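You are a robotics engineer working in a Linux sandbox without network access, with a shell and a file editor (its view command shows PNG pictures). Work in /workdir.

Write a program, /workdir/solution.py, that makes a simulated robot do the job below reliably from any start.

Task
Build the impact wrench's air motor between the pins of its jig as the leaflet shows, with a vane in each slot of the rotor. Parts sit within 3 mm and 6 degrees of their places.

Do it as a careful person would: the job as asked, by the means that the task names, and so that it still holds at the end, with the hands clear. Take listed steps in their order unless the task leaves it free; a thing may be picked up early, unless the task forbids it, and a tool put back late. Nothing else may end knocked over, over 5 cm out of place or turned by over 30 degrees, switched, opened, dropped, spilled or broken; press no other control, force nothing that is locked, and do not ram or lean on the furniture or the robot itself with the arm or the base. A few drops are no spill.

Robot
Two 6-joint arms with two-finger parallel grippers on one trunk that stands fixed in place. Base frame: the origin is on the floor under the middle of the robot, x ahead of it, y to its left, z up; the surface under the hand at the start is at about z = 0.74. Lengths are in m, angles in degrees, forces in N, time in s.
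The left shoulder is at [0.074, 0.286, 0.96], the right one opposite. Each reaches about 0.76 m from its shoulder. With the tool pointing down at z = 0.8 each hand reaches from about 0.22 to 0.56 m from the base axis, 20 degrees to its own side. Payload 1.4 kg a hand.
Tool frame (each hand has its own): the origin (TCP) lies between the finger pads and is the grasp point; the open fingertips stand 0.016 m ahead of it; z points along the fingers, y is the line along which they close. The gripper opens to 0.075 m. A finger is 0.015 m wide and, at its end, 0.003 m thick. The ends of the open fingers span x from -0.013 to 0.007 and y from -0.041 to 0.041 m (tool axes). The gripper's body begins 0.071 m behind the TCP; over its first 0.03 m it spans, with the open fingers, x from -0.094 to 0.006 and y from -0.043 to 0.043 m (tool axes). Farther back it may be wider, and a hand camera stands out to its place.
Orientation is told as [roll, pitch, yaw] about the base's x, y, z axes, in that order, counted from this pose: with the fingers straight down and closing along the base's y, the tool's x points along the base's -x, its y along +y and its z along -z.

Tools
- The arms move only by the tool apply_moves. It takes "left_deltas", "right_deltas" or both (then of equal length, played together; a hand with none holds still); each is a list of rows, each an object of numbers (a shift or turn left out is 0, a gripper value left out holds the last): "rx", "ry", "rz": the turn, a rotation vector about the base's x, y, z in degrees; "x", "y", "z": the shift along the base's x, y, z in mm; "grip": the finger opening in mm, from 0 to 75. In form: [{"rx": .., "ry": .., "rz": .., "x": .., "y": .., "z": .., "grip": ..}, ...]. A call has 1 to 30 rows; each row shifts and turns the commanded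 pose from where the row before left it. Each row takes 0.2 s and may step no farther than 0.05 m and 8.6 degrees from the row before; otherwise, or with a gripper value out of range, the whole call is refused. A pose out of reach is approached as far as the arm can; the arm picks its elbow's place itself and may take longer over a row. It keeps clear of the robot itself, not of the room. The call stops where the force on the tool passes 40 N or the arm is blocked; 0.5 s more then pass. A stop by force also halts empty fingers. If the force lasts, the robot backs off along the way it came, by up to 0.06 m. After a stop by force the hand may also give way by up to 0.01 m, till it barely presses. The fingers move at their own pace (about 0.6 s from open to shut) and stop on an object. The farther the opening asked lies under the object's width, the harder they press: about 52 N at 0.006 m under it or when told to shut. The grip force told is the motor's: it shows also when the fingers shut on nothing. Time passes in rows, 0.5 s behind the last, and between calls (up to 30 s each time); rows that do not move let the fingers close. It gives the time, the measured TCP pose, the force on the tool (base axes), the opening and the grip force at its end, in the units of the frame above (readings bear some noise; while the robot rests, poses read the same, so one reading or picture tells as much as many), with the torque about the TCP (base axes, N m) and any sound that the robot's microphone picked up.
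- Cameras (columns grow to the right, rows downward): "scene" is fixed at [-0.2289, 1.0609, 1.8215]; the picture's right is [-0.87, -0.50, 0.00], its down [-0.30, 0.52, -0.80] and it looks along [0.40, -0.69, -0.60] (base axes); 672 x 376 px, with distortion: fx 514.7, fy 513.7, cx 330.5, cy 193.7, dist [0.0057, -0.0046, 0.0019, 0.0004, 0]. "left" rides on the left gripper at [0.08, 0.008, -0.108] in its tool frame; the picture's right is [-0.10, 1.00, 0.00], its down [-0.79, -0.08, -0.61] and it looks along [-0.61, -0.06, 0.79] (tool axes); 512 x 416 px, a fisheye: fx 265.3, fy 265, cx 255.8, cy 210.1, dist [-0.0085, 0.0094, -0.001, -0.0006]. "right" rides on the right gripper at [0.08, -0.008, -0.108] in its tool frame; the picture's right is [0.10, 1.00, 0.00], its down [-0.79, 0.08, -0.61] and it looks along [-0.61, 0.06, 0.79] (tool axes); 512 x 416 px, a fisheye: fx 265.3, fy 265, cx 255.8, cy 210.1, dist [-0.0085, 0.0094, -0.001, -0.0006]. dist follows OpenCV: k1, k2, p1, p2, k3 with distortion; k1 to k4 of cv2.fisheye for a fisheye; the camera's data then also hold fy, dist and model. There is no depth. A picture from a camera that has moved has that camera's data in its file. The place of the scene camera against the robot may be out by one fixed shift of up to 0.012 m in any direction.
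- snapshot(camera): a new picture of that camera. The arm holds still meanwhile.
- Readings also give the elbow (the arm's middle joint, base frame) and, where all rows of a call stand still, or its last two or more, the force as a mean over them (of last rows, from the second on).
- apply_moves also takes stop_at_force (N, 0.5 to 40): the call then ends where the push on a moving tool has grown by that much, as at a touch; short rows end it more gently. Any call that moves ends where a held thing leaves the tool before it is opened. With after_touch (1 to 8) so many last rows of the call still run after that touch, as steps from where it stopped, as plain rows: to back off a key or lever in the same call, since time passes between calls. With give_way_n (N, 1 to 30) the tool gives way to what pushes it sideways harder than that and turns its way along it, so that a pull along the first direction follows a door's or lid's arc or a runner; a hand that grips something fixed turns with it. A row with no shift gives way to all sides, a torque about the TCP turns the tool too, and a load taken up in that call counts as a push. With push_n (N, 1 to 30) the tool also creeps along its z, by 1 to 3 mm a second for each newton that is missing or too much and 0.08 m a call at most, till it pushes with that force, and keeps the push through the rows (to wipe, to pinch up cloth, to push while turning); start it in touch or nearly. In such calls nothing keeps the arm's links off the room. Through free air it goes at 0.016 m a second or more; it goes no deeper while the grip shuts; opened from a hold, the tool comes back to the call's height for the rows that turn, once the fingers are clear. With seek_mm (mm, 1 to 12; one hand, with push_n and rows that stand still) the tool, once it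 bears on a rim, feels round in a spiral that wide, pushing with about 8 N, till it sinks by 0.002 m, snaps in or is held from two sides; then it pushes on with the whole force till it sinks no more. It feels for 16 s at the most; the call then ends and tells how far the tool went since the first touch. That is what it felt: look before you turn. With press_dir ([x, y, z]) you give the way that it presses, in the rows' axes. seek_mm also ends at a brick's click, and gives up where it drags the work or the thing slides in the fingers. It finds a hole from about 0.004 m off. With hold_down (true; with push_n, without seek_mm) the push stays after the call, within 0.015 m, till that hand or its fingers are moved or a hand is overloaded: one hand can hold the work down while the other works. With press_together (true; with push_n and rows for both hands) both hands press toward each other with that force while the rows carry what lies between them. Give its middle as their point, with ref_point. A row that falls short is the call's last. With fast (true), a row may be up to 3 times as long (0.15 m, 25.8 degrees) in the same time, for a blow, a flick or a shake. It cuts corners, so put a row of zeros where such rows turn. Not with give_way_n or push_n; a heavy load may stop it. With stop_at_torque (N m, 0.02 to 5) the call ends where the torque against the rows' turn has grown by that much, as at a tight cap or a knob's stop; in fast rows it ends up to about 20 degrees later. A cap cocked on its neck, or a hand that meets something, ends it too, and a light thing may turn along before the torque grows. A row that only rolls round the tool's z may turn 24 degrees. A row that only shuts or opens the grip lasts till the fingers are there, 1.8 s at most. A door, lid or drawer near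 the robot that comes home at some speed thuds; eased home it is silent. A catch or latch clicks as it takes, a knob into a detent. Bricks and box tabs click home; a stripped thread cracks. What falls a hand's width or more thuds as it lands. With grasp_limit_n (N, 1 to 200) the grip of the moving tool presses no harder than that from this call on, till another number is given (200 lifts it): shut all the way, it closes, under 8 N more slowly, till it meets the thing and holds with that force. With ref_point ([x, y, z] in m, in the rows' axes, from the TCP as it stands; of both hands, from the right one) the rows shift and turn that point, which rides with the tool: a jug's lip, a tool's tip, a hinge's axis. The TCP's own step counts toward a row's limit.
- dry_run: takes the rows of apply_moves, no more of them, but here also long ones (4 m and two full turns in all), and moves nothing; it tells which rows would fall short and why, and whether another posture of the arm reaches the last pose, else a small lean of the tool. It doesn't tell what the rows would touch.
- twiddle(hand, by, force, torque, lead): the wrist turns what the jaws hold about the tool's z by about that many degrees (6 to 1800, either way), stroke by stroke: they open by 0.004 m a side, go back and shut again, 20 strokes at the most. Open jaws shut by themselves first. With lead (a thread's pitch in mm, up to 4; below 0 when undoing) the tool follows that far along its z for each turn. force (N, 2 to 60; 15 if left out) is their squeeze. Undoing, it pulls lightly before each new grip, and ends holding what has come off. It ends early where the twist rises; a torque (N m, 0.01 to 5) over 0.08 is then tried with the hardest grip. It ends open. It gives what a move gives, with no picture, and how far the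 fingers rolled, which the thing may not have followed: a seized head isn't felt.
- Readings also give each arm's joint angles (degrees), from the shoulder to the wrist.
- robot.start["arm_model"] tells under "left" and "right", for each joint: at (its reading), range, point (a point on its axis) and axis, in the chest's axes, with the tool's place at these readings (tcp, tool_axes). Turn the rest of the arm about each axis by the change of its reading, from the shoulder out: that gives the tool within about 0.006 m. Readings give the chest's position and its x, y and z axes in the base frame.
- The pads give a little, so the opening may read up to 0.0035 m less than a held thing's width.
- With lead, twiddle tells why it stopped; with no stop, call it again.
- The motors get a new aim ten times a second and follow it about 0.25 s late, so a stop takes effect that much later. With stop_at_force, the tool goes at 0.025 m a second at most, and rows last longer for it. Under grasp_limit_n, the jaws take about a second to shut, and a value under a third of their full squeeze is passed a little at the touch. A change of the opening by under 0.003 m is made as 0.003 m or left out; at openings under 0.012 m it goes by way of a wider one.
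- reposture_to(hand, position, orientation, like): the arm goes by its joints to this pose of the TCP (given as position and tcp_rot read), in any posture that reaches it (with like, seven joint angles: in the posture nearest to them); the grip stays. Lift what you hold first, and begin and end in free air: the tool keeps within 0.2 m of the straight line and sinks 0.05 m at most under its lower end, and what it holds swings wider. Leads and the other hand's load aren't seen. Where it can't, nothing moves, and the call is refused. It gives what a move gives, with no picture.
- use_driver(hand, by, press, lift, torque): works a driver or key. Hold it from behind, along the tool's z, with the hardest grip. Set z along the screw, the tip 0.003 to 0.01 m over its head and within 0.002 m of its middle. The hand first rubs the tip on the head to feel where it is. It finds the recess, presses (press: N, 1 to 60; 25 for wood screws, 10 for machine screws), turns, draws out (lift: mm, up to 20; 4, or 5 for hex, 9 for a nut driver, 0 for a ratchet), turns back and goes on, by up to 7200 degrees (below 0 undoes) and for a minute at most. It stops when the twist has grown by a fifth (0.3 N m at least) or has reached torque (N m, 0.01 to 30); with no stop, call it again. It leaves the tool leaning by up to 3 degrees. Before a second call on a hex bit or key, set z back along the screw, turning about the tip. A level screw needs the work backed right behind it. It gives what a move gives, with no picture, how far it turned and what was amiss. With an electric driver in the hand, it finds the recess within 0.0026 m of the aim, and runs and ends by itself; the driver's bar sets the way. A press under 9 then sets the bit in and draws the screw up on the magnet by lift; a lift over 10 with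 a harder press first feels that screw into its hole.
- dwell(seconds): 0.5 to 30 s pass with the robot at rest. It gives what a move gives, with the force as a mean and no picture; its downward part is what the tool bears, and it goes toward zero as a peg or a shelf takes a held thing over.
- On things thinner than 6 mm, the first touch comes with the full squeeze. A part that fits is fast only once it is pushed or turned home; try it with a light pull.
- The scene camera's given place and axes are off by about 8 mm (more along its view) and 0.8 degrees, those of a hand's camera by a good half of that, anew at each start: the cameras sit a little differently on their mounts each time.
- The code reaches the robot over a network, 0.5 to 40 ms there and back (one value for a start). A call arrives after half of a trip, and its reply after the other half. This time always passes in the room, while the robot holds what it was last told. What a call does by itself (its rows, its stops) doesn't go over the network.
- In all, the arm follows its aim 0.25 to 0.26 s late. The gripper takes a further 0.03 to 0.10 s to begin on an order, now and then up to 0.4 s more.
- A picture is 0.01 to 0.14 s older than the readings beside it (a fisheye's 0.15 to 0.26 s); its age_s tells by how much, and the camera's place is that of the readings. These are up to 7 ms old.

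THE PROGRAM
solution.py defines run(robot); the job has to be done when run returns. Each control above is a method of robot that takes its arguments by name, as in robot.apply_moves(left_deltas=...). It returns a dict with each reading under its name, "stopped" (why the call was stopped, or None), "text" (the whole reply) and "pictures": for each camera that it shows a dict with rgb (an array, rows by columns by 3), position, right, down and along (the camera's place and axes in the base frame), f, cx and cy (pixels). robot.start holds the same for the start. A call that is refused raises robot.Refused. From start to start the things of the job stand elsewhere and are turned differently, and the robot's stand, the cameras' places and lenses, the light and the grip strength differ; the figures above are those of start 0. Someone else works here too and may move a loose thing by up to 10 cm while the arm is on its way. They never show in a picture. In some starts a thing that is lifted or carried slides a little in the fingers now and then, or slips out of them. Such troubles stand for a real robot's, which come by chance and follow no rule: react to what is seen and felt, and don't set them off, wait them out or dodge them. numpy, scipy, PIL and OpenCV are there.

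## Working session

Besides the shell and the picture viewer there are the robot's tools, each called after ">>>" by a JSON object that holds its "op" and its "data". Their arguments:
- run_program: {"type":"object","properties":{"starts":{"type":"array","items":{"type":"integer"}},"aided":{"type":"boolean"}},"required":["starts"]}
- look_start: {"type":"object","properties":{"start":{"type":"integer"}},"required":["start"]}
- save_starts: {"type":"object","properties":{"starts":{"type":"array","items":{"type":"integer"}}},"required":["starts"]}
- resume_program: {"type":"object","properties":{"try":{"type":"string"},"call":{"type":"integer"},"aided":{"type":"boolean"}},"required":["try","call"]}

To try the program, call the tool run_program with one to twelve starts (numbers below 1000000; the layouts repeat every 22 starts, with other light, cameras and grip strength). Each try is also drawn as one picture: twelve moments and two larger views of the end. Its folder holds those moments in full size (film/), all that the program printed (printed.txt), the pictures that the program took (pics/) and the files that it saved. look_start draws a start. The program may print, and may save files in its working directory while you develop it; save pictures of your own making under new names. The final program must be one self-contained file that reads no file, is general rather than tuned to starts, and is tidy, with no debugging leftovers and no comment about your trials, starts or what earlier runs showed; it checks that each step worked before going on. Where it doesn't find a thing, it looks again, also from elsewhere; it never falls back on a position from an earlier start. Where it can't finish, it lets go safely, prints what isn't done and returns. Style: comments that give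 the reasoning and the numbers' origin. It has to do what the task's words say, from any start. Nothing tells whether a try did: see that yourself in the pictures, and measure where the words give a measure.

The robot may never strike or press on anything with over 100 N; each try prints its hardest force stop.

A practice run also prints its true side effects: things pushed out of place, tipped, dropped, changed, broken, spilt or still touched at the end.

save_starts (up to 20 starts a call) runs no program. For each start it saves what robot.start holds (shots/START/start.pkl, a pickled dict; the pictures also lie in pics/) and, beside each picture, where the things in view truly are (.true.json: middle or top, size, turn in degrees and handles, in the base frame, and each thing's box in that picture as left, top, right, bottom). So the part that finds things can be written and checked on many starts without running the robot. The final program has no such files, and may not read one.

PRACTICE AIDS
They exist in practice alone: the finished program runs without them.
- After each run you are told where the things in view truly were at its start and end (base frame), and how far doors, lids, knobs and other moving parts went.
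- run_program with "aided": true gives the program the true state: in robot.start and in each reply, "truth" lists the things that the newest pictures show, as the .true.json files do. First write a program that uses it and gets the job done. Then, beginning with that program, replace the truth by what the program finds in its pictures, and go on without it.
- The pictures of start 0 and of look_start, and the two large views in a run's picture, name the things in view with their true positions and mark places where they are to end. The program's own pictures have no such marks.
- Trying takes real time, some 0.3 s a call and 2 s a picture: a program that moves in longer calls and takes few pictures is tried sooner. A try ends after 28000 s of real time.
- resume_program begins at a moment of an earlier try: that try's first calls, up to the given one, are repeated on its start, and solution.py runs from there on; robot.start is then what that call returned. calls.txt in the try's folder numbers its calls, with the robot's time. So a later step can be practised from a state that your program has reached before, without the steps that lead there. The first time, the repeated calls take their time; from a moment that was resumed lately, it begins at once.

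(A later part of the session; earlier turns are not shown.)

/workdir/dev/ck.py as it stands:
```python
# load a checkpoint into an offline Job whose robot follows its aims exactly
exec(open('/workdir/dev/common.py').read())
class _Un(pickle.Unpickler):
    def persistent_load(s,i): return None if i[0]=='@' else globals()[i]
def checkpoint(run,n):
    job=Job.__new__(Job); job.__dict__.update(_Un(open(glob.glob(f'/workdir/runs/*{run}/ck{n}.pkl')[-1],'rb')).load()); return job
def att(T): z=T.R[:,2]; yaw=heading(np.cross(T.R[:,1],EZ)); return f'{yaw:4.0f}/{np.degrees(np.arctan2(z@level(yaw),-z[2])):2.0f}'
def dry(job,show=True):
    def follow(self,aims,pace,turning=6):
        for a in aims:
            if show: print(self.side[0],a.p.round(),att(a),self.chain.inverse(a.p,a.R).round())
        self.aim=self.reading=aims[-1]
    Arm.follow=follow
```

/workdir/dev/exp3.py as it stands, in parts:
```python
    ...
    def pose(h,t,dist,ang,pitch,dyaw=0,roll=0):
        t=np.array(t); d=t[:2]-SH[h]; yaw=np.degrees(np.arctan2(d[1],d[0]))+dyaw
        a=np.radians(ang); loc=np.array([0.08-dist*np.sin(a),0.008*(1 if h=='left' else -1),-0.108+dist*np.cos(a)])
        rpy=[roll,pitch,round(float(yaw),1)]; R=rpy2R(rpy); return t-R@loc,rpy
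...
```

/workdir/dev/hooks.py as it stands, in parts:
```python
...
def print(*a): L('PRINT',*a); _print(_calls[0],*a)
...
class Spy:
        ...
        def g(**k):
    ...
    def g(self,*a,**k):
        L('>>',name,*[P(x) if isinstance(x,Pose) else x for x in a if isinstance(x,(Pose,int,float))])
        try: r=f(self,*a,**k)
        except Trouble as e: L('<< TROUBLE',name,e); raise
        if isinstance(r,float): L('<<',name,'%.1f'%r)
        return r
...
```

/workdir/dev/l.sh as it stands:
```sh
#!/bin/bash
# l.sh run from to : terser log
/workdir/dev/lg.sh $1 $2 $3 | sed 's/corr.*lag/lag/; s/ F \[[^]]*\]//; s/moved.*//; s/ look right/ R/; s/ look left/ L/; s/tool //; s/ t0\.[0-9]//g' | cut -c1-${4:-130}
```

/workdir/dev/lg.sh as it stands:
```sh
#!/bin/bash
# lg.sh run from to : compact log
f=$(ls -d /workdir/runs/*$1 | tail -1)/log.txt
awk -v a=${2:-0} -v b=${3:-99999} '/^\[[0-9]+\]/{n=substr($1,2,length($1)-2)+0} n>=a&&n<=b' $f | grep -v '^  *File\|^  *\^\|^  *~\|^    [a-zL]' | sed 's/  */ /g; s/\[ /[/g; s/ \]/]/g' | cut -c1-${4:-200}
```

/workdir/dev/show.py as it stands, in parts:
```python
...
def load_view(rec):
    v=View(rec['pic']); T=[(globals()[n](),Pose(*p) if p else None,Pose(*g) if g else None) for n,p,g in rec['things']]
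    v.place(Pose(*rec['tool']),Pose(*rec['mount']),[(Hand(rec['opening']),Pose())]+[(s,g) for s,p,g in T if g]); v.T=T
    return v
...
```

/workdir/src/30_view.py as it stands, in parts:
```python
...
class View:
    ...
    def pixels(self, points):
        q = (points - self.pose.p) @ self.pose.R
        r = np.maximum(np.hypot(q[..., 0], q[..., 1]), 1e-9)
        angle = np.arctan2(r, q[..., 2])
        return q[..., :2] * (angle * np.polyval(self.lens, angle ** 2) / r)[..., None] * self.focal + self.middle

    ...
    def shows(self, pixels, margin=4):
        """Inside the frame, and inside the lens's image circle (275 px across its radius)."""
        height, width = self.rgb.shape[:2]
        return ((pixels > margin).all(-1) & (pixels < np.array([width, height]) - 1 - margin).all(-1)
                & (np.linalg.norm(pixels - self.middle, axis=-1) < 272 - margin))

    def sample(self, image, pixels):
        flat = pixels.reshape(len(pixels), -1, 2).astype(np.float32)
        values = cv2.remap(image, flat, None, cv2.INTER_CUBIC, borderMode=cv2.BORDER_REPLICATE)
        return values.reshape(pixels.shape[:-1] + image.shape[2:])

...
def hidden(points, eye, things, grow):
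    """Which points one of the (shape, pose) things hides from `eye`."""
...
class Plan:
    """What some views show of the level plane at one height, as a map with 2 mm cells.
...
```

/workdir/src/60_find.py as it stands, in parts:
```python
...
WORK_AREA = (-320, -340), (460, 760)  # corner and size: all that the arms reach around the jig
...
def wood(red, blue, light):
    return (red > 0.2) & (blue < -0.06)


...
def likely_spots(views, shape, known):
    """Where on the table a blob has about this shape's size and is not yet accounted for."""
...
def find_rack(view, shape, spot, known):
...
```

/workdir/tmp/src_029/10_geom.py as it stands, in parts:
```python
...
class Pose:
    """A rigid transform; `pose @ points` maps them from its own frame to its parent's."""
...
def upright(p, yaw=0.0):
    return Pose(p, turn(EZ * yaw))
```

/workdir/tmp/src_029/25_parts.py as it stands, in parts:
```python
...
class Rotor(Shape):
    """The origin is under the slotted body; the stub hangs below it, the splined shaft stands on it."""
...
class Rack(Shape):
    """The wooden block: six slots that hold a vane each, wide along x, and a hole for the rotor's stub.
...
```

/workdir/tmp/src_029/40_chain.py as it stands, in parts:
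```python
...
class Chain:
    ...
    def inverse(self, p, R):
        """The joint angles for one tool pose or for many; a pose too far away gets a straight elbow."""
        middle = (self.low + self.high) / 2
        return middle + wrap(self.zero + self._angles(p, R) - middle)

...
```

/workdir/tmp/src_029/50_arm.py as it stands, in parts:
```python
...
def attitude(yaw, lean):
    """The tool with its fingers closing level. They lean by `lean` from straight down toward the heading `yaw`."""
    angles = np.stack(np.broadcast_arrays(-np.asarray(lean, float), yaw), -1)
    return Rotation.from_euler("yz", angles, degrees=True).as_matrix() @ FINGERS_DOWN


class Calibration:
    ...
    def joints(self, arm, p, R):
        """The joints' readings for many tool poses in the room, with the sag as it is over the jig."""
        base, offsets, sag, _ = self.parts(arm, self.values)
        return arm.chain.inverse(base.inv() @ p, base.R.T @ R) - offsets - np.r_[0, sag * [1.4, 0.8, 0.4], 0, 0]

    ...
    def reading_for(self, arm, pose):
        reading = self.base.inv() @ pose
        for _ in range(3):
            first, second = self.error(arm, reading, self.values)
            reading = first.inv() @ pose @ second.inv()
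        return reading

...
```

```bash
cd /workdir && dev/l.sh 033_start258 160 330 150 | head -130
```

```text
[161] grip 0.23/220 [0. 0. 0. 0. 0. 0.]
[161] L A [0. 2.5 135.9] lag [-3.6 -3.9 2.8] open 11.9 held [-0.9 -7.6 76.1] y-0.1 t1.6
[161] miss [-3.9 -7.6 5.1 -1.4 0.9 -0.1]
[164] grip 0.26/219 [0. 0. 0. 0. 0. 0.]
[164] L A [4.3 5.7 134.3] lag [-2.6 -6.6 5.1] open 11.9 held [4.2 -3.7 74.3] y-0.4
[164] miss [1.2 -3.7 3.3 -0.8 0. -0.4]
[167] grip 0.18/221 [0. 0. 0. 0. 0. 0.]
[167] L A [6.1 5.5 134.5] lag [-0.8 -8.2 7.] open 11.9 held [6.3 -4.4 74.6] y-0.4 t1.3
[167] miss [3.3 -4.4 3.6 -1.3 -0.3 -0.4]
[170] grip 0.21/218 [0. 0. 0. 0. 0. 0.]
[170] L A [8. 7.7 134.] lag [2.2 -7.7 7.3] open 11.9 held [8.5 -1.7 74.1] y-0.1
[170] miss [5.5 -1.7 3.1 -0.7 -0.5 -0.1]
[173] grip 0.24/218 [0. 0. 0. 0. 0. 0.]
[173] L A [7.3 7.2 133.5] lag [2.4 -8.6 7.8] open 11.9 held [8.2 -2.2 73.6] y-0.1 t1.1
[173] miss [5.2 -2.2 2.6 -0.7 -0.9 -0.1]
[176] grip 0.28/218 [0. 0. 0. 0. 0. 0.]
[176] L A [6.4 6. 132.8] lag [3. -9.6 7.7] open 11.9 held [7.5 -3.7 72.9] y-0.0 t1.5
[176] miss [4.5 -3.7 1.9 -1. -1.1 -0.]
[176] << TROUBLE align the hand doesn't bring the rotor to its place
[176] << TROUBLE enter the hand doesn't bring the rotor to its place
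[179] grip 0.27/219 [0. 0. 0. 0. 0. 0.]
[179] L A [0.5 11.6 139.1] lag [-2.2 2.4 -1.3] open 11.9 held [0.7 4.4 78.9] y0.3 t1.3
[179] >> enter [3. 0. 68.] y0.0
[179] >> align [3. 0. 71.] y0.0
[182] grip 0.28/218 [0. 0. 0. 0. 0. 0.]
[182] L A [4.7 5.2 133.6] lag [-0. -0.3 0.9] open 11.9 held [5.3 -4.4 73.7] y0.2 t1.1
[182] miss [2.3 -4.4 2.7 -0.9 -0.5 0.2]
[185] grip 0.26/219 [0. 0. 0. 0. 0. 0.]
[185] L A [-0.1 5. 134.2] lag [-2.5 -2.2 3.5] open 11.9 held [-0.7 -4.5 74.3] y-0.1 t1.1
[185] miss [-3.7 -4.5 3.3 -0.8 0.6 -0.1]
[188] grip 0.20/216 [0. 0. 0. 0. 0. 0.]
[188] L A [0.1 4.6 134.6] lag [-3.1 -4.6 5.2] open 9.5 held [-0.5 -5.3 74.8] y-0.2 t1.4
[188] miss [-3.5 -5.3 3.8 -1.2 0.6 -0.2]
[191] grip 0.19/216 [0. 0. 0. 0. 0. 0.]
[191] L A [1.6 5. 134.9] lag [-2.7 -5.1 6.2] open 9.5 held [1.6 -5. 75.1] y-0.4 t1.3
[191] miss [-1.4 -5. 4.1 -1.3 0. -0.4]
[194] grip 0.18/216 [0. 0. 0. 0. 0. 0.]
[194] L A [2.1 4.8 133.9] lag [-2.8 -6. 6.2] open 9.5 held [1.6 -4.7 74.1] y-0.1 t1.0
[194] miss [-1.4 -4.7 3.1 -0.9 0.5 -0.1]
[197] grip 0.19/216 [0. 0. 0. 0. 0. 0.]
[197] L A [1.9 3.9 133.2] lag [-3. -7.2 6.] open 9.5 held [1.5 -6.1 73.3] y-0.2 t1.3
[197] miss [-1.5 -6.1 2.3 -1.3 0.4 -0.2]
[197] << TROUBLE align the hand doesn't bring the rotor to its place
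[197] << TROUBLE enter the hand doesn't bring the rotor to its place
[200] grip 0.15/216 [0. 0. 0. 0. 0. 0.]
[200] L A [0.8 9.6 141.2] lag [-1.9 0.9 0.4] open 9.5 held [0.7 1.8 81.1] y0.1
[200] >> enter [3. 0. 68.] y0.0
[200] >> align [3. 0. 71.] y0.0
[203] grip 0.17/215 [0. 0. 0. 0. 0. 0.]
[203] L A [1.4 3.7 133.1] lag [-1.9 -2.1 2.7] open 9.5 held [1.9 -6.1 73.2] y0.1 t1.2
[203] miss [-1.1 -6.1 2.2 -1.1 -0.4 0.1]
[206] grip 0.15/208 [0. 0. 0. 0. 0. 0.]
[206] L A [7.5 17.8 129.9] lag [1. 3.3 0.8] open 9.5 held [8.3 10.7 69.7] y1.0 t1.6
[206] miss [5.3 10.7 -1.3 1.5 -0.7 1.]
[209] grip 0.16/206 [0. 0. 0. 0. 0. 0.]
[209] L A [7. 11.7 130.4] lag [3. 2.4 1.3] open 9.5 held [7.9 3.8 70.3] y0.2 t1.1
[209] miss [4.9 3.8 -0.7 0.8 -0.9 0.2]
[212] grip 0.14/208 [0. 0. 0. 0. 0. 0.]
[212] L A [6.9 14.8 130.2] lag [3.4 5.9 0.6] open 9.5 held [7.6 7.5 70.] y0.5 t1.4
[212] miss [4.6 7.5 -1. 1.3 -0.6 0.5]
[215] grip 0.15/204 [0. 0. 0. 0. 0. 0.]
[215] L A [7.1 13.6 130.3] lag [4.4 6.1 0.3] open 9.5 held [7.9 6.2 70.1] y0.1 t1.4
[215] miss [4.9 6.2 -0.9 1.1 -0.8 0.1]
[218] grip 0.17/214 [0. 0. 0. 0. 0. 0.]
[218] L A [-1.2 11.2 135.4] lag [-1.7 5.4 4.6] open 9.5 held [-2.1 2.8 75.4] y0.5 t1.0
[218] miss [-5.1 2.8 4.4 0.2 1. 0.5]
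[218] << TROUBLE align the hand doesn't bring the rotor to its place
[218] << TROUBLE enter the hand doesn't bring the rotor to its place
[218] PRINT the hand doesn't bring the rotor to its place; looking again
[218] STEP ['rotor'] 8 doubt
[220] >> set_down [34. -182. 11.1] y24.1 t1.7
[223] grip 0.15/219 [0. 0. 0. 0. 0. 0.]
[223] L - [26.2 -168.9 83.4] lag [-3.8 3.5 -2.6] open 9.5 held [29.3 -177.6 23.5] y23.7
[224] >> let_go
[229] L A [-0.5 -0.9 116.2] lag [-0.3 -0.1 -1.7] open 19.4 
[229] see_seated rotor False 0.23/181 [1.5 3.2 28.2] y51.2 
[232] L A [-0.8 -2.3 118.7] lag [-0.1 -0.4 0.6] open 19.4 
[232] see_seated rotor False 0.29/72 [0.5 1.4 28.1] y24.1 
[261] R A [-115.5 -149.6 118.6] lag [-0.5 -1.8 1.1] open 75.1 
[264] R - [44.5 -332.3 117.9] lag [-1.5 -0.3 -0.1] open 75.1 
[267] R - [77.3 -303.3 119.] lag [-0.7 0.7 1.1] open 75.1 
[271] L - [91.6 364.1 118.3] lag [-0.4 0.1 0.2] open 74.8 
[274] L - [64.4 379. 119.] lag [0.4 -1. 1.] open 74.8 
[274] find rack False cpu 82
[274] PRINT the rack is not to be found; looking again
[274] STEP ['rotor'] 8 doubt
[299] find rack True [-90.9 -164.8 1.] y-93.8 t1.1 cpu 89
[299] find bronze end plate True [-32.7 166.4 1.8] y-29.4 cpu 91
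[302] R A [32.4 -188.8 118.8] lag [-1.4 -1. -1.3] open 75.1 
[305] R - [34.2 -186. 119.] lag [0.2 -0. 0.9] open 75.1 
[308] R A [33.3 -186.5 117.6] lag [-0.8 0.7 0.2] open 75.1 
[308] fallen rotor [302, 305, 308] spot [34. -186. 0.] 0.47 [25.5 -162. 14.9] y11.8 t88.3 head -69 11s
[308] find rotor True [25.5 -162. 14.9] y11.8 t88.3 cpu 110
[308] STEP ['rotor'] 8 
[308] plan rotor none 0.0s
[308] plan rotor right merit 97 pick yaw -69 lean 7 set yaw 81 lean 5 goal [-143.2 -63.7 18.] y161.8 t90.0 2.8s
[308] >> close_on
[312] R - [29.2 -171.9 69.9] lag [-0.8 2. 0.6] open 59.8 
[312] see rotor True 0.57/223 [26. -160.1 13.9] y4.7 t88.3 
[313] TEXT right hand out of reach, approached as far as the arm can: row 2 (row 2: joint 4 at its end (1 is at the shoulder); short by 0.004 m and 1.
[315] R - [29.1 -172.4 53.5] lag [-3.3 0.9 21.1] open 59.8 
[315] see rotor False 0.29/222 [21.2 -166.8 16.9] y7.1 t88.3 
[315] << TROUBLE close_on the rotor is not where it was
[315] PRINT the rotor is not where it was; looking again
[315] STEP ['rotor'] 8 doubt
[322] L A [0.9 -1.7 120.9] lag [0.2 -1.3 2.2] open 74.8 
[322] see_seated rotor False 0.26/200 [3. 2.2 28.4] y29.4 
[325] L A [-2.1 -2. 117.2] lag [-1.2 0.5 -0.8] open 74.8 
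[325] see_seated rotor False 0.30/79 [3.6 0.9 28.2] y4.7 
```

```bash
cd /workdir && dev/l.sh 033_start258 135 161 170 | head -40; python dev/show.py 033_start258 4 400 143:164 Rotor
```

```text
[136] L A [-2.6 -2.6 67.] lag [-1. 0.1 -0.4] open 53.4 held [0.7 0.8 30.4] y-89.6
[136] miss [-0.8 0.7 2.4 -0.1 -0.1 0.4]
[136] << lower 2.4
[136] >> let_go
[140] L A [-1.2 -3.5 100.8] lag [0.5 -0.7 -1.5] open 63.2 
[140] see_seated cylinder True 0.58/203 [0.1 0.6 28.] y-92.4 
[140] STEP ['rotor'] 8 
[140] plan rotor left merit 58 pick yaw -65 lean 30 set yaw -90 lean 30 goal [0. 0. 28.] y0.0 4.1s
[140] >> close_on
[144] L - [-45.6 -164.9 111.1] lag [-0.2 0.1 0.9] open 34.3 
[144] see rotor True 0.69/258 [-40.8 -174. 15.3] y25.5 t1.4 
[147] L - [-43.5 -166.9 87.6] lag [-0.1 0.8 1.8] open 34.3 
[147] see rotor True 0.65/261 [-39.3 -171.9 15.8] y24.8 t1.4 
[150] L - [-42.7 -166.1 76.] lag [-0.6 0.2 0.7] open 34.3 
[150] see rotor True 0.66/255 [-41. -174.7 15.6] y24.2 t1.5 
[153] L - [-43.1 -168.4 77.3] lag [0.1 -0.1 1.] open 34.3 
[153] see rotor True 0.66/256 [-40.7 -174.8 15.6] y24.1 t1.7 
[158] grip 0.59/219 [3.7 -0.1 -3.5 -0.8 8.1 -1.9]
[158] L A [1.3 5. 140.6] lag [-1.3 0.8 -1.6] open 11.9 held [1.9 5.6 79.9] y2.3 t8.8
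[158] >> enter [3. 0. 68.] y0.0
[158] >> align [3. 0. 71.] y0.0
[161] grip 0.23/220 [0. 0. 0. 0. 0. 0.]
[161] L A [0. 2.5 135.9] lag [-3.6 -3.9 2.8] open 11.9 held [-0.9 -7.6 76.1] y-0.1 t1.6
[161] miss [-3.9 -7.6 5.1 -1.4 0.9 -0.1]
```

View /workdir/tmp/a.png

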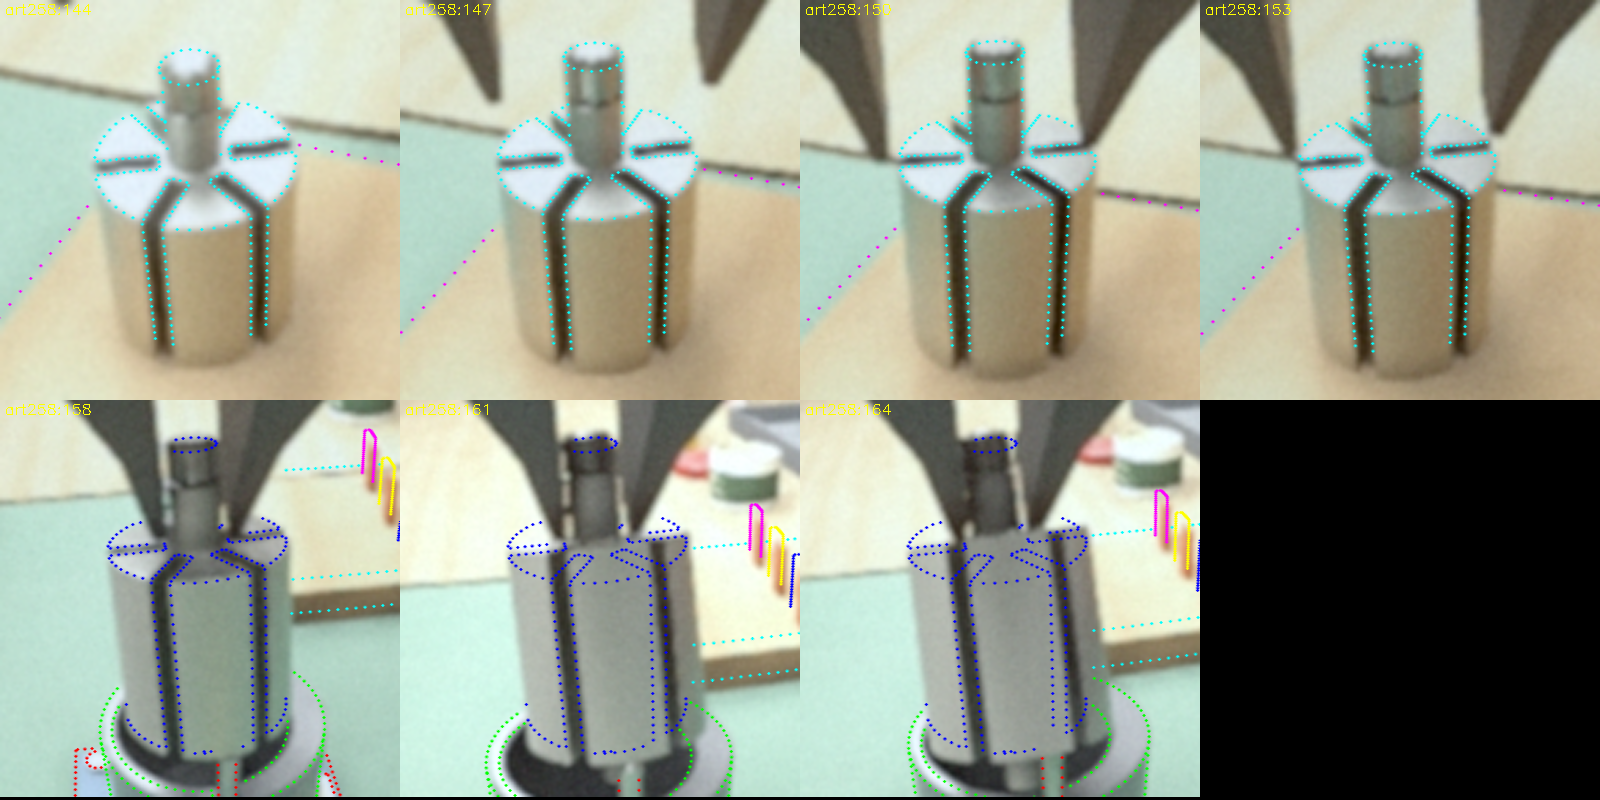

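```bash
cd /workdir && grep -E "TEXT" runs/033_start*/log.txt | cut -c1-260 | head -20; cat > tmp/j1.py <<'EOF'
exec(open('/workdir/dev/ck.py').read())
job=checkpoint('033_start258',308); arm=job.arms[1]
for z in (70,55,45,35,25):
    T=Pose((29,-172,z),attitude(-69,7)); r=job.calibration.reading_for(arm,T); print(z,arm.chain.inverse(r.p,r.R).round(1),job.calibration.joints(arm,T.p,T.R).round(1))
print(arm.chain.low,arm.chain.high)
EOF
python tmp/j1.py; dev/l.sh 033_start258 330 420 150 | grep -v -E " (L|R) [A-] \[" | head -40;  python dev/show.py 033_start258 4 420 20000,20001,20002,20003,20004,20005,20006,20007,261 - nomarks
```

```text
runs/033_start258/log.txt:[313] TEXT right hand out of reach, approached as far as the arm can: row 2 (row 2: joint 4 at its end (1 is at the shoulder); short by 0.004 m and 1.0 degrees)
70 [18.  68.3 36.5 77.7 96.3 86.2] [18.1 68.1 37.3 77.  96.4 86.3]
55 [18.  68.7 39.2 74.7 96.3 86.2] [18.1 68.5 39.9 74.  96.4 86.3]
45 [18.  69.1 40.6 72.8 96.3 86.2] [18.1 68.9 41.3 72.1 96.4 86.3]
35 [18.  69.7 41.8 71.1 96.3 86.2] [18.1 69.5 42.5 70.4 96.4 86.3]
25 [18.  70.3 42.8 69.4 96.3 86.2] [18.1 70.1 43.5 68.8 96.4 86.3]
[-148.  -88.   30.  -88.    2. -118.] [173. 118. 175.  88. 178. 118.]
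[351] find rack True [-91.2 -166. 1.5] y-93.8 cpu 127
[351] find bronze end plate True [-31.5 167.7 0.2] y-29.2 cpu 128
[361] fallen rotor [355, 358, 361] spot [36. -190. 0.] 0.48 [25.2 -161.1 15.6] y15.9 t89.8 head -69 11s
[361] find rotor True [25.2 -161.1 15.6] y15.9 t89.8 cpu 147
[361] STEP ['rotor'] 8 
[361] plan rotor none 0.0s
[361] plan rotor right merit 96 pick yaw -69 lean 15 set yaw 81 lean 15 goal [-143.1 -63.8 17.9] y165.9 t90.0 2.8s
[361] >> close_on
[365] see rotor True 0.61/221 [26.4 -160. 15.3] y16.5 t89.8 
[368] see rotor True 0.57/213 [26. -160. 15.1] y17.2 t89.8 
[371] see rotor True 0.63/211 [26.4 -161.5 16.9] y16.5 t89.9 
[374] see rotor True 0.61/211 [26.1 -161.6 16.8] y16.4 t89.8 
[377] see rotor True 0.60/208 [26.3 -161.4 16.7] y16.8 t89.8 
[379] >> set_down [-143.1 -63.8 17.9] y165.9 t90.0
[382] grip 0.62/207 [-0.3 0.1 -1.7 -0. 0.8 -0.1]
[383] >> let_go
[387] see rotor True 0.66/219 [-144.7 -65. 16.9] y167.3 t90.0 
[387] plan rotor left merit 50 pick yaw 81 lean -40 set yaw -26 lean 50 goal [0. 0. 28.] y60.0 0.2s
[387] >> close_on
[392] see rotor True 0.48/179 [-142.2 -65.7 17.1] y165.4 t90.1 
[395] see rotor True 0.44/206 [-142.6 -65.6 17.1] y166.0 t90.1 
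[398] see rotor True 0.44/209 [-143.1 -65.4 17.] y166.5 t90.0 
[404] grip 0.55/194 [0.7 0.1 0.1 -0.1 -1.2 -0.1]
[404] >> enter [3. 0. 68.] y60.0
[404] >> align [3. 0. 71.] y60.0
[407] grip 0.54/195 [-0.2 -0. 0.6 0.4 -0.1 0.3]
[407] miss [2.5 -0.2 0.5 -1. 0.6 -1.4]
[410] grip 0.54/195 [0.3 -0. 0. 0.1 0.7 0.3]
[410] miss [-1.4 0.1 0.3 0.1 -0.1 -0.2]
[413] grip 0.55/186 [0.1 -0. 0.4 0.1 0.9 -0.]
[413] miss [-0.5 0.3 -1.7 0.3 0.3 -0.]
[413] >> lower [3. 0. 61.] y60.0
[416] miss [-0.5 -1. 1.1 -0.1 -0.3 -0.]
[416] << lower 1.1
[416] >> seat [3. 0. 48.] y60.0
[416] >> lower [3. 0. 48.] y60.0
[419] miss [-0.6 0.4 1.5 0.2 -0.3 -0.1]
[419] << lower 1.5
[419] >> enter [0. 0. 39.] y60.0
[419] >> align [0. 0. 42.] y60.0Traceback (most recent call last):
  File "/workdir/dev/show.py", line 27, in <module>
    im=draw(load_view(V[n]),int(sys.argv[3]),sys.argv[5] if len(sys.argv)>5 and sys.argv[5]!='-' else None,len(sys.argv)<7); cv2.putText(im,f'{run[-6:]}:{n}',(4,14),0,.5,(0,255,255),1); ims.append(im)
                      ~^^^
KeyError: 20000
```

View /workdir/tmp/a.png

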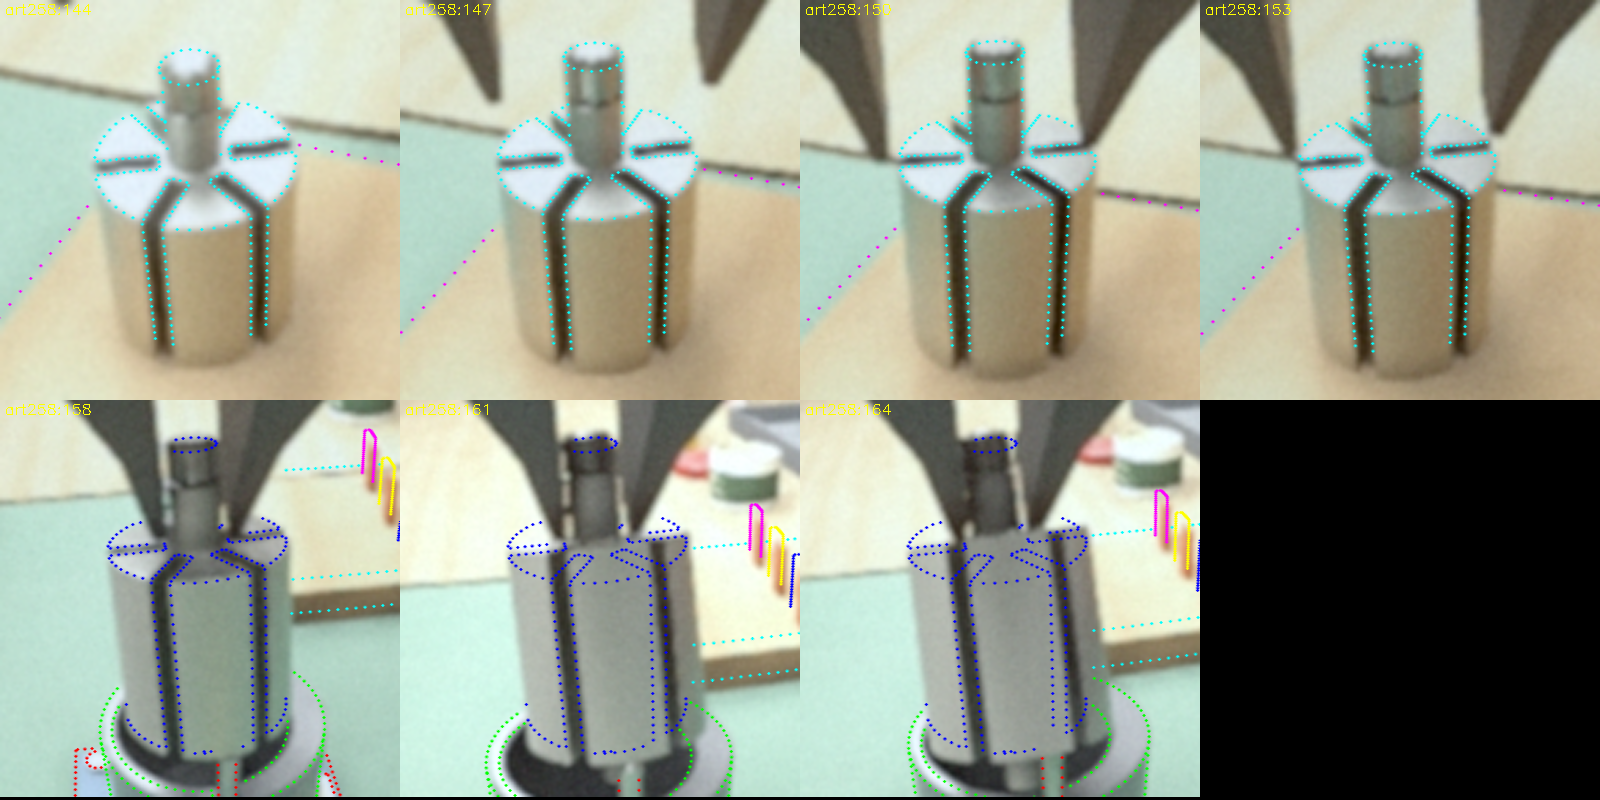

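```bash
cd /workdir && python dev/show.py 033_start258 3 500 30004,30005,30006,30007,261,264 - nomarks
```

```text
(no output)
```

View /workdir/tmp/a.png

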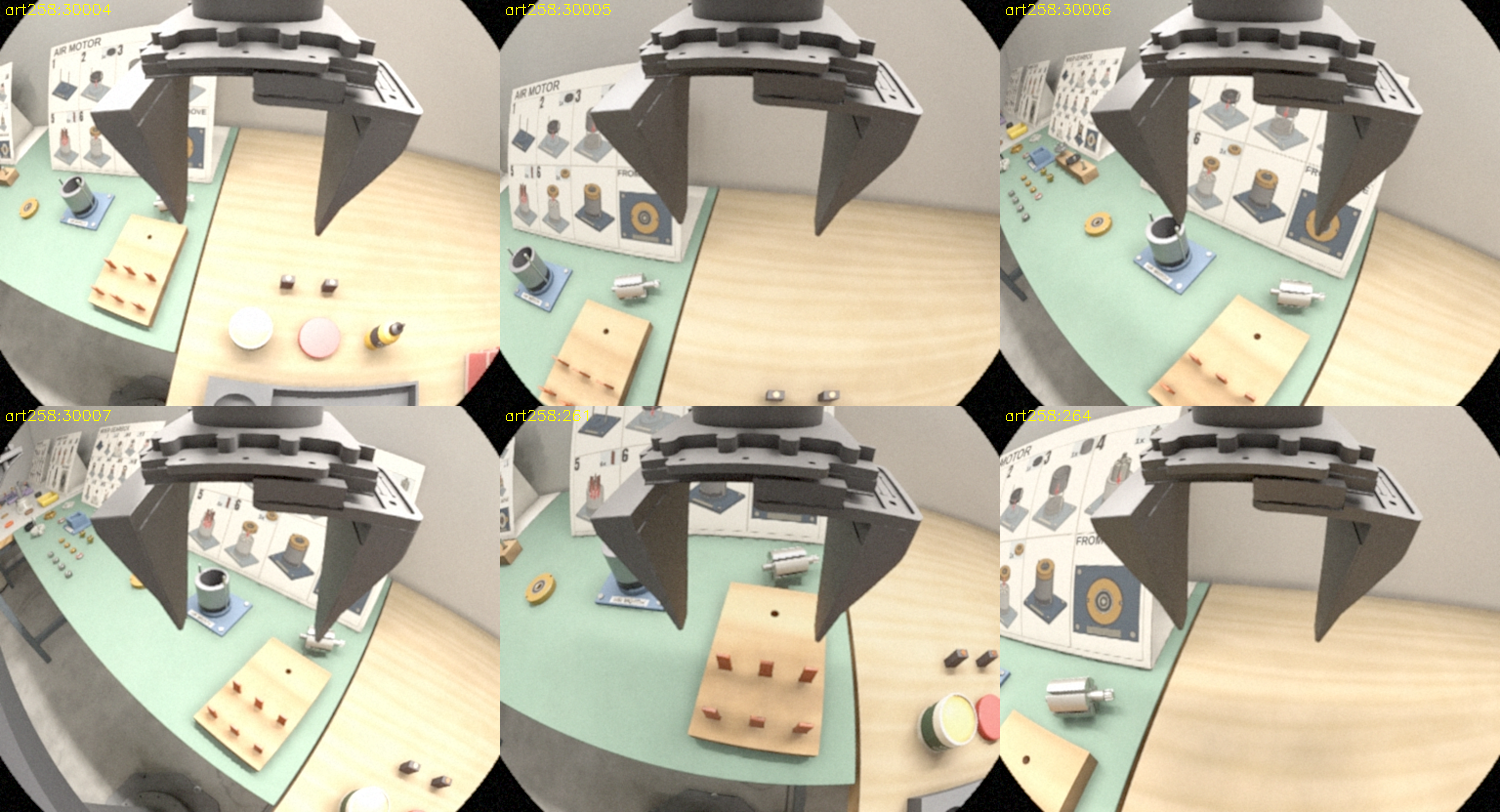

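```bash
cd /workdir && cat > tmp/r1.py <<'EOF'
__name__='x'
exec(open('/workdir/dev/show.py').read())
import time
V=pickle.load(open('/workdir/runs/033_start258/views.pkl','rb')); vs=[load_view(V[30000+k]) for k in range(8)]; cu=load_view(V[261])
known=[(s,p) for s,p,g in vs[0].T if p and not g]; print([s.NAME for s,p in known])
spots=likely_spots(vs,Rack(),known)
for s in spots: print(s.p,s.yaw)
pl=Plan(vs,*WORK_AREA,18,known,wood); im=np.dstack([pl.marked*255,pl.marked*255,pl.seen*100]).astype(np.uint8)[::-1,::-1]; cv2.imwrite('/workdir/tmp/a.png',cv2.resize(im,None,fx=3,fy=3,interpolation=0))
for v in vs[4:]+[cu]:
    f=find_rack(v,Rack(),spots[0],known); g=find_rack(v,Rack(),upright((-91,-165,0),-94),known); print('%.2f'%f.score,f.count,f.pose.p,f.pose.yaw,'| %.2f'%g.score,g.count,g.pose.p,g.pose.yaw)
EOF
python tmp/r1.py
```

```text
['jig', 'leaflet', 'black end plate', 'cylinder']
[ 64. 380.   0.] 0.0
[ 92. 364.   0.] 89.99999999999999
[  46. -332.    0.] 0.0
[  78. -304.    0.] 89.99999999999999
[-116. -148.    0.] 0.0
0.00 0 [ 72.9  412.59   3.09] 2.3495402144464377 | 0.00 0 [ -92.4  -165.89    2.2 ] -93.9099957722139
0.00 0 [ 64. 380.   0.] -5.0 | 0.75 115 [ -90.54 -165.05   -0.42] -94.00809946559949
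0.00 0 [ 79.15 411.89   3.55] -0.5819785602919654 | 0.00 0 [ -92.23 -165.46    3.88] -94.05254759198559
0.00 0 [ 64. 380.  -0.] -5.0 | 0.00 0 [ -92.4  -164.31    4.1 ] -93.90707621972548
0.00 0 [ 58.58 419.68   3.54] 10.378157829415608 | 0.78 151 [ -90.42 -164.58    0.92] -93.56757738946342
```

View /workdir/tmp/a.png

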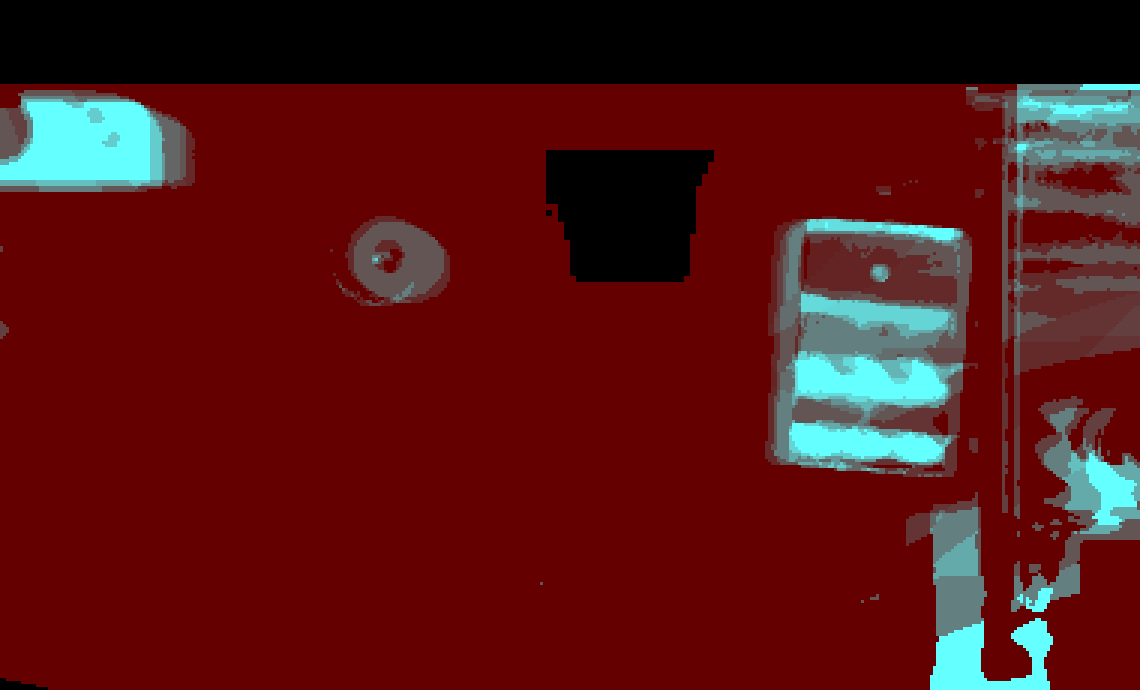

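```bash
cd /workdir && cat > tmp/r2.py <<'EOF'
__name__='x'
exec(open('/workdir/dev/show.py').read())
for f in sorted(glob.glob('/workdir/runs/0[23]*/views.pkl')):
    if not any(k in f for k in ('023_','026_','028_','029_','033_')): continue
    V=pickle.load(open(f,'rb'))
    if 10000 not in V: continue
    first=load_view(V[min(V)]); rack=[p for s,p,g in first.T if isinstance(s,Rack)][0]; known=[(s,p) for s,p,g in first.T if p and not isinstance(s,Rack)]
    pts=rack@np.array([(x,y,18.) for x in range(-46,47,6) for y in range(-76,77,4)]); C=[];RGB=[]; TB=[]
    tp=np.array([(x,y,0.) for x in range(-150,-60,6) for y in range(-60,200,6)])
    for k in range(4,8):
        v=load_view(V[10000+k]); px=v.pixels(pts); ok=v.shows(px)&~hidden(pts,v.pose.p,v.hand+known,2)
        if ok.sum()>20: C.append(v.sample(v.colours,px[ok])); RGB.append(v.sample(v.rgb,px[ok]))
        px=v.pixels(tp); ok=v.shows(px)&~hidden(tp,v.pose.p,v.hand+known+[(Rack(),rack)],8)
        if ok.sum()>20: TB.append(v.sample(v.colours,px[ok]))
    C=np.vstack(C); RGB=np.vstack(RGB); TB=np.vstack(TB)
    print(f.split('/')[3],'red',np.percentile(C[:,0],[10,50]).round(2).tolist(),'blue',np.percentile(C[:,1],[50,90]).round(2).tolist(),'r-b',np.percentile(C[:,0]-C[:,1],[10,50]).round(2).tolist(),'wood %.2f'%wood(*C.T).mean(),np.median(RGB,0).round().tolist(),'table r',np.percentile(TB[:,0],[50,90]).round(2).tolist(),'r-b',np.percentile(TB[:,0]-TB[:,1],90).round(2))
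EOF
python tmp/r2.py | sed 's/000000[0-9]*//g; s/99999[0-9]*//g'
```

```text
023_start133 red [0.33, 0.37] blue [-0.17, -0.15] r-b [0.48, 0.54] wood 1.00 [216.0, 180.0, 132.0] table r [-0.0, 0.01] r-b 0.0
023_start139 red [0.39, 0.41] blue [-0.18, -0.17] r-b [0.56, 0.59] wood 1.00 [209.0, 172.0, 123.0] table r [-0.0, 0.01] r-b 0.01
023_start141 red [0.4, 0.41] blue [-0.19, -0.17] r-b [0.57, 0.61] wood 1.00 [230.0, 171.0, 116.0] table r [0.0, 0.02] r-b 0.01
023_start146 red [0.39, 0.41] blue [-0.19, -0.17] r-b [0.57, 0.6] wood 1.00 [217.0, 176.0, 120.0] table r [0.0, 0.01] r-b 0.01
023_start147 red [0.4, 0.41] blue [-0.2, -0.18] r-b [0.58, 0.6] wood 1.00 [217.0, 168.0, 111.0] table r [0.0, 0.01] r-b 0.01
023_start148 red [0.4, 0.41] blue [-0.2, -0.18] r-b [0.58, 0.61] wood 1.00 [208.0, 156.0, 105.0] table r [0.0, 0.01] r-b 0.0
023_start149 red [0.22, 0.3] blue [-0.13, -0.09] r-b [0.31, 0.43] wood 0.96 [243.0, 208.0, 144.0] table r [0.0, 0.01] r-b 0.01
023_start150 red [0.42, 0.43] blue [-0.19, -0.18] r-b [0.59, 0.62] wood 1.00 [195.0, 165.0, 118.0] table r [0.0, 0.01] r-b 0.01
026_start198 red [0.35, 0.41] blue [-0.19, -0.17] r-b [0.54, 0.59] wood 1.00 [239.0, 186.0, 124.0] table r [0.0, 0.01] r-b 0.01
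026_start200 red [0.4, 0.41] blue [-0.2, -0.18] r-b [0.58, 0.61] wood 1.00 [199.0, 155.0, 102.0] table r [0.0, 0.01] r-b 0.0
026_start202 red [0.36, 0.4] blue [-0.18, -0.16] r-b [0.53, 0.57] wood 1.00 [224.0, 184.0, 126.0] table r [-0.0, 0.01] r-b 0.0
026_start203 red [0.41, 0.43] blue [-0.19, -0.17] r-b [0.59, 0.62] wood 1.00 [179.0, 142.0, 92.0] table r [0.01, 0.01] r-b 0.01
026_start204 red [0.3, 0.38] blue [-0.17, -0.15] r-b [0.46, 0.55] wood 1.00 [249.0, 206.0, 148.0] table r [-0.0, 0.01] r-b 0.0
026_start205 red [0.35, 0.39] blue [-0.18, -0.16] r-b [0.52, 0.56] wood 1.00 [236.0, 191.0, 133.0] table r [-0.0, 0.01] r-b 0.01
026_start206 red [0.4, 0.42] blue [-0.2, -0.18] r-b [0.58, 0.61] wood 1.00 [193.0, 149.0, 99.0] table r [0.0, 0.01] r-b 0.01
026_start209 red [0.41, 0.42] blue [-0.2, -0.18] r-b [0.59, 0.62] wood 1.00 [187.0, 143.0, 95.0] table r [0.0, 0.01] r-b 0.01
026_start210 red [0.29, 0.39] blue [-0.18, -0.13] r-b [0.42, 0.57] wood 0.92 [227.0, 183.0, 120.0] table r [0.0, 0.06] r-b 0.02
026_start211 red [0.26, 0.36] blue [-0.17, -0.14] r-b [0.42, 0.53] wood 0.99 [235.0, 191.0, 130.0] table r [-0.0, 0.01] r-b 0.01
026_start212 red [0.3, 0.36] blue [-0.17, -0.14] r-b [0.44, 0.53] wood 1.00 [240.0, 202.0, 142.0] table r [-0.0, 0.0] r-b 0.0
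028_start226 red [0.38, 0.4] blue [-0.18, -0.16] r-b [0.55, 0.58] wood 1.00 [222.0, 184.0, 134.0] table r [-0.0, 0.01] r-b 0.0
028_start227 red [0.36, 0.39] blue [-0.19, -0.17] r-b [0.53, 0.58] wood 1.00 [238.0, 189.0, 123.0] table r [0.0, 0.01] r-b 0.01
028_start229 red [0.34, 0.38] blue [-0.17, -0.16] r-b [0.5, 0.56] wood 1.00 [236.0, 197.0, 144.0] table r [0.0, 0.01] r-b 0.01
028_start230 red [0.39, 0.41] blue [-0.19, -0.17] r-b [0.56, 0.59] wood 1.00 [213.0, 172.0, 121.0] table r [0.0, 0.01] r-b 0.01
028_start233 red [0.39, 0.41] blue [-0.19, -0.17] r-b [0.57, 0.59] wood 1.00 [227.0, 183.0, 124.0] table r [0.0, 0.01] r-b 0.01
028_start234 red [0.38, 0.4] blue [-0.18, -0.17] r-b [0.55, 0.59] wood 1.00 [222.0, 187.0, 131.0] table r [-0.0, 0.01] r-b 0.01
028_start237 red [0.38, 0.4] blue [-0.19, -0.17] r-b [0.55, 0.59] wood 1.00 [198.0, 158.0, 108.0] table r [0.0, 0.01] r-b 0.01
028_start238 red [0.34, 0.39] blue [-0.18, -0.15] r-b [0.49, 0.57] wood 1.00 [234.0, 193.0, 133.0] table r [0.0, 0.01] r-b 0.01
029_start242 red [0.38, 0.4] blue [-0.18, -0.17] r-b [0.55, 0.58] wood 1.00 [227.0, 178.0, 124.0] table r [0.0, 0.01] r-b 0.0
029_start244 red [0.38, 0.4] blue [-0.19, -0.17] r-b [0.55, 0.59] wood 1.00 [213.0, 173.0, 116.0] table r [0.0, 0.01] r-b 0.0
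029_start245 red [0.3, 0.39] blue [-0.18, -0.15] r-b [0.46, 0.56] wood 1.00 [245.0, 202.0, 135.0] table r [-0.0, 0.01] r-b 0.01
029_start246 red [0.34, 0.39] blue [-0.17, -0.15] r-b [0.5, 0.56] wood 1.00 [213.0, 177.0, 125.0] table r [-0.0, 0.01] r-b 0.0
029_start247 red [0.39, 0.42] blue [-0.19, -0.16] r-b [0.56, 0.6] wood 1.00 [219.0, 176.0, 125.0] table r [0.0, 0.01] r-b 0.01
029_start250 red [0.37, 0.4] blue [-0.19, -0.17] r-b [0.54, 0.6] wood 1.00 [216.0, 167.0, 112.0] table r [-0.0, 0.01] r-b 0.01
033_start251 red [0.28, 0.36] blue [-0.17, -0.15] r-b [0.43, 0.53] wood 1.00 [254.0, 206.0, 146.0] table r [0.0, 0.01] r-b 0.01
033_start252 red [0.4, 0.41] blue [-0.19, -0.17] r-b [0.57, 0.6] wood 1.00 [206.0, 165.0, 112.0] table r [0.0, 0.01] r-b 0.01
033_start253 red [0.39, 0.41] blue [-0.18, -0.16] r-b [0.56, 0.58] wood 1.00 [210.0, 173.0, 125.0] table r [0.0, 0.01] r-b 0.01
033_start254 red [0.37, 0.41] blue [-0.19, -0.17] r-b [0.55, 0.6] wood 1.00 [234.0, 176.0, 116.0] table r [0.0, 0.01] r-b 0.01
033_start255 red [0.35, 0.38] blue [-0.18, -0.15] r-b [0.5, 0.56] wood 1.00 [228.0, 191.0, 130.0] table r [-0.0, 0.01] r-b 0.01
033_start256 red [0.38, 0.4] blue [-0.19, -0.17] r-b [0.57, 0.6] wood 1.00 [224.0, 178.0, 120.0] table r [0.0, 0.01] r-b 0.01
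033_start257 red [0.4, 0.41] blue [-0.19, -0.17] r-b [0.57, 0.6] wood 1.00 [202.0, 154.0, 107.0] table r [0.0, 0.02] r-b 0.01
033_start258 red [0.16, 0.24] blue [-0.15, -0.08] r-b [0.24, 0.39] wood 0.67 [254.0, 233.0, 170.0] table r [0.0, 0.01] r-b 0.0
```

```bash
cd /workdir && cat > tmp/r3.py <<'EOF'
__name__='x'
exec(open('/workdir/dev/show.py').read())
import re
for f in sorted(glob.glob('/workdir/runs/0[23]*/views.pkl')):
    if not any(k in f for k in ('028_','033_','023_start149','026_start204')): continue
    V=pickle.load(open(f,'rb')); log=open(f.replace('views.pkl','log.txt')).read()
    full=[];emp=[]
    for n,yaw,r in re.findall(r'\[(\d+)\]\s+slot (-?\d+) (True|False)',log):
        v=load_view(V[int(n)]); rot=[p for s,p,g in v.T if isinstance(s,Rotor)][0]; known=[(s,p) for s,p,g in v.T if p and not g]
        for k in range(6):
            pose=rot@upright((0,0,0),60*k)
            points = pose @ np.array([(x, y, Rotor.HEIGHT + 0.5) for x in range(9, 17) for y in (-0.8, 0, 0.8)])
            points = points[v.shows(v.pixels(points)) & ~hidden(points, v.pose.p, v.hand + known, 0.4)]
            if len(points)<13: continue
            c=np.percentile(v.sample(v.colours, v.pixels(points))[:, 0], 65)
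            (full if c>0.39 else emp).append(c)
    if full: print(f.split('/')[3],'full',np.percentile(full,[0,10,50]).round(2).tolist(),len(full),'empty',np.percentile(emp,[50,90,100]).round(2).tolist(),len(emp))
EOF
python tmp/r3.py | sed 's/000000[0-9]*//g; s/99999[0-9]*//g'
```

```text
023_start149 full [0.51, 0.6, 0.67] 17 empty [0.22, 0.27, 0.28] 13
026_start204 full [0.48, 0.49, 0.54] 20 empty [0.2, 0.21, 0.21] 10
028_start226 full [0.5, 0.54, 0.58] 20 empty [0.2, 0.21, 0.21] 10
028_start227 full [0.44, 0.45, 0.47] 20 empty [0.2, 0.29, 0.29] 10
028_start229 full [0.56, 0.59, 0.63] 17 empty [0.24, 0.26, 0.26] 13
028_start233 full [0.41, 0.47, 0.62] 195 empty [0.2, 0.21, 0.21] 10
028_start234 full [0.56, 0.57, 0.6] 17 empty [0.2, 0.2, 0.21] 13
028_start237 full [0.63, 0.67, 0.7] 16 empty [0.21, 0.22, 0.23] 14
028_start238 full [0.53, 0.6, 0.67] 18 empty [0.23, 0.26, 0.27] 12
033_start251 full [0.54, 0.57, 0.62] 17 empty [0.22, 0.24, 0.25] 13
033_start252 full [0.6, 0.61, 0.66] 16 empty [0.22, 0.23, 0.26] 14
033_start253 full [0.56, 0.57, 0.64] 18 empty [0.17, 0.19, 0.2] 12
033_start254 full [0.56, 0.57, 0.65] 16 empty [0.26, 0.31, 0.33] 14
033_start256 full [0.57, 0.58, 0.63] 16 empty [0.22, 0.25, 0.28] 14
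033_start257 full [0.59, 0.6, 0.64] 17 empty [0.32, 0.33, 0.34] 13
033_start258 full [0.53, 0.57, 0.61] 16 empty [0.19, 0.21, 0.22] 14
```

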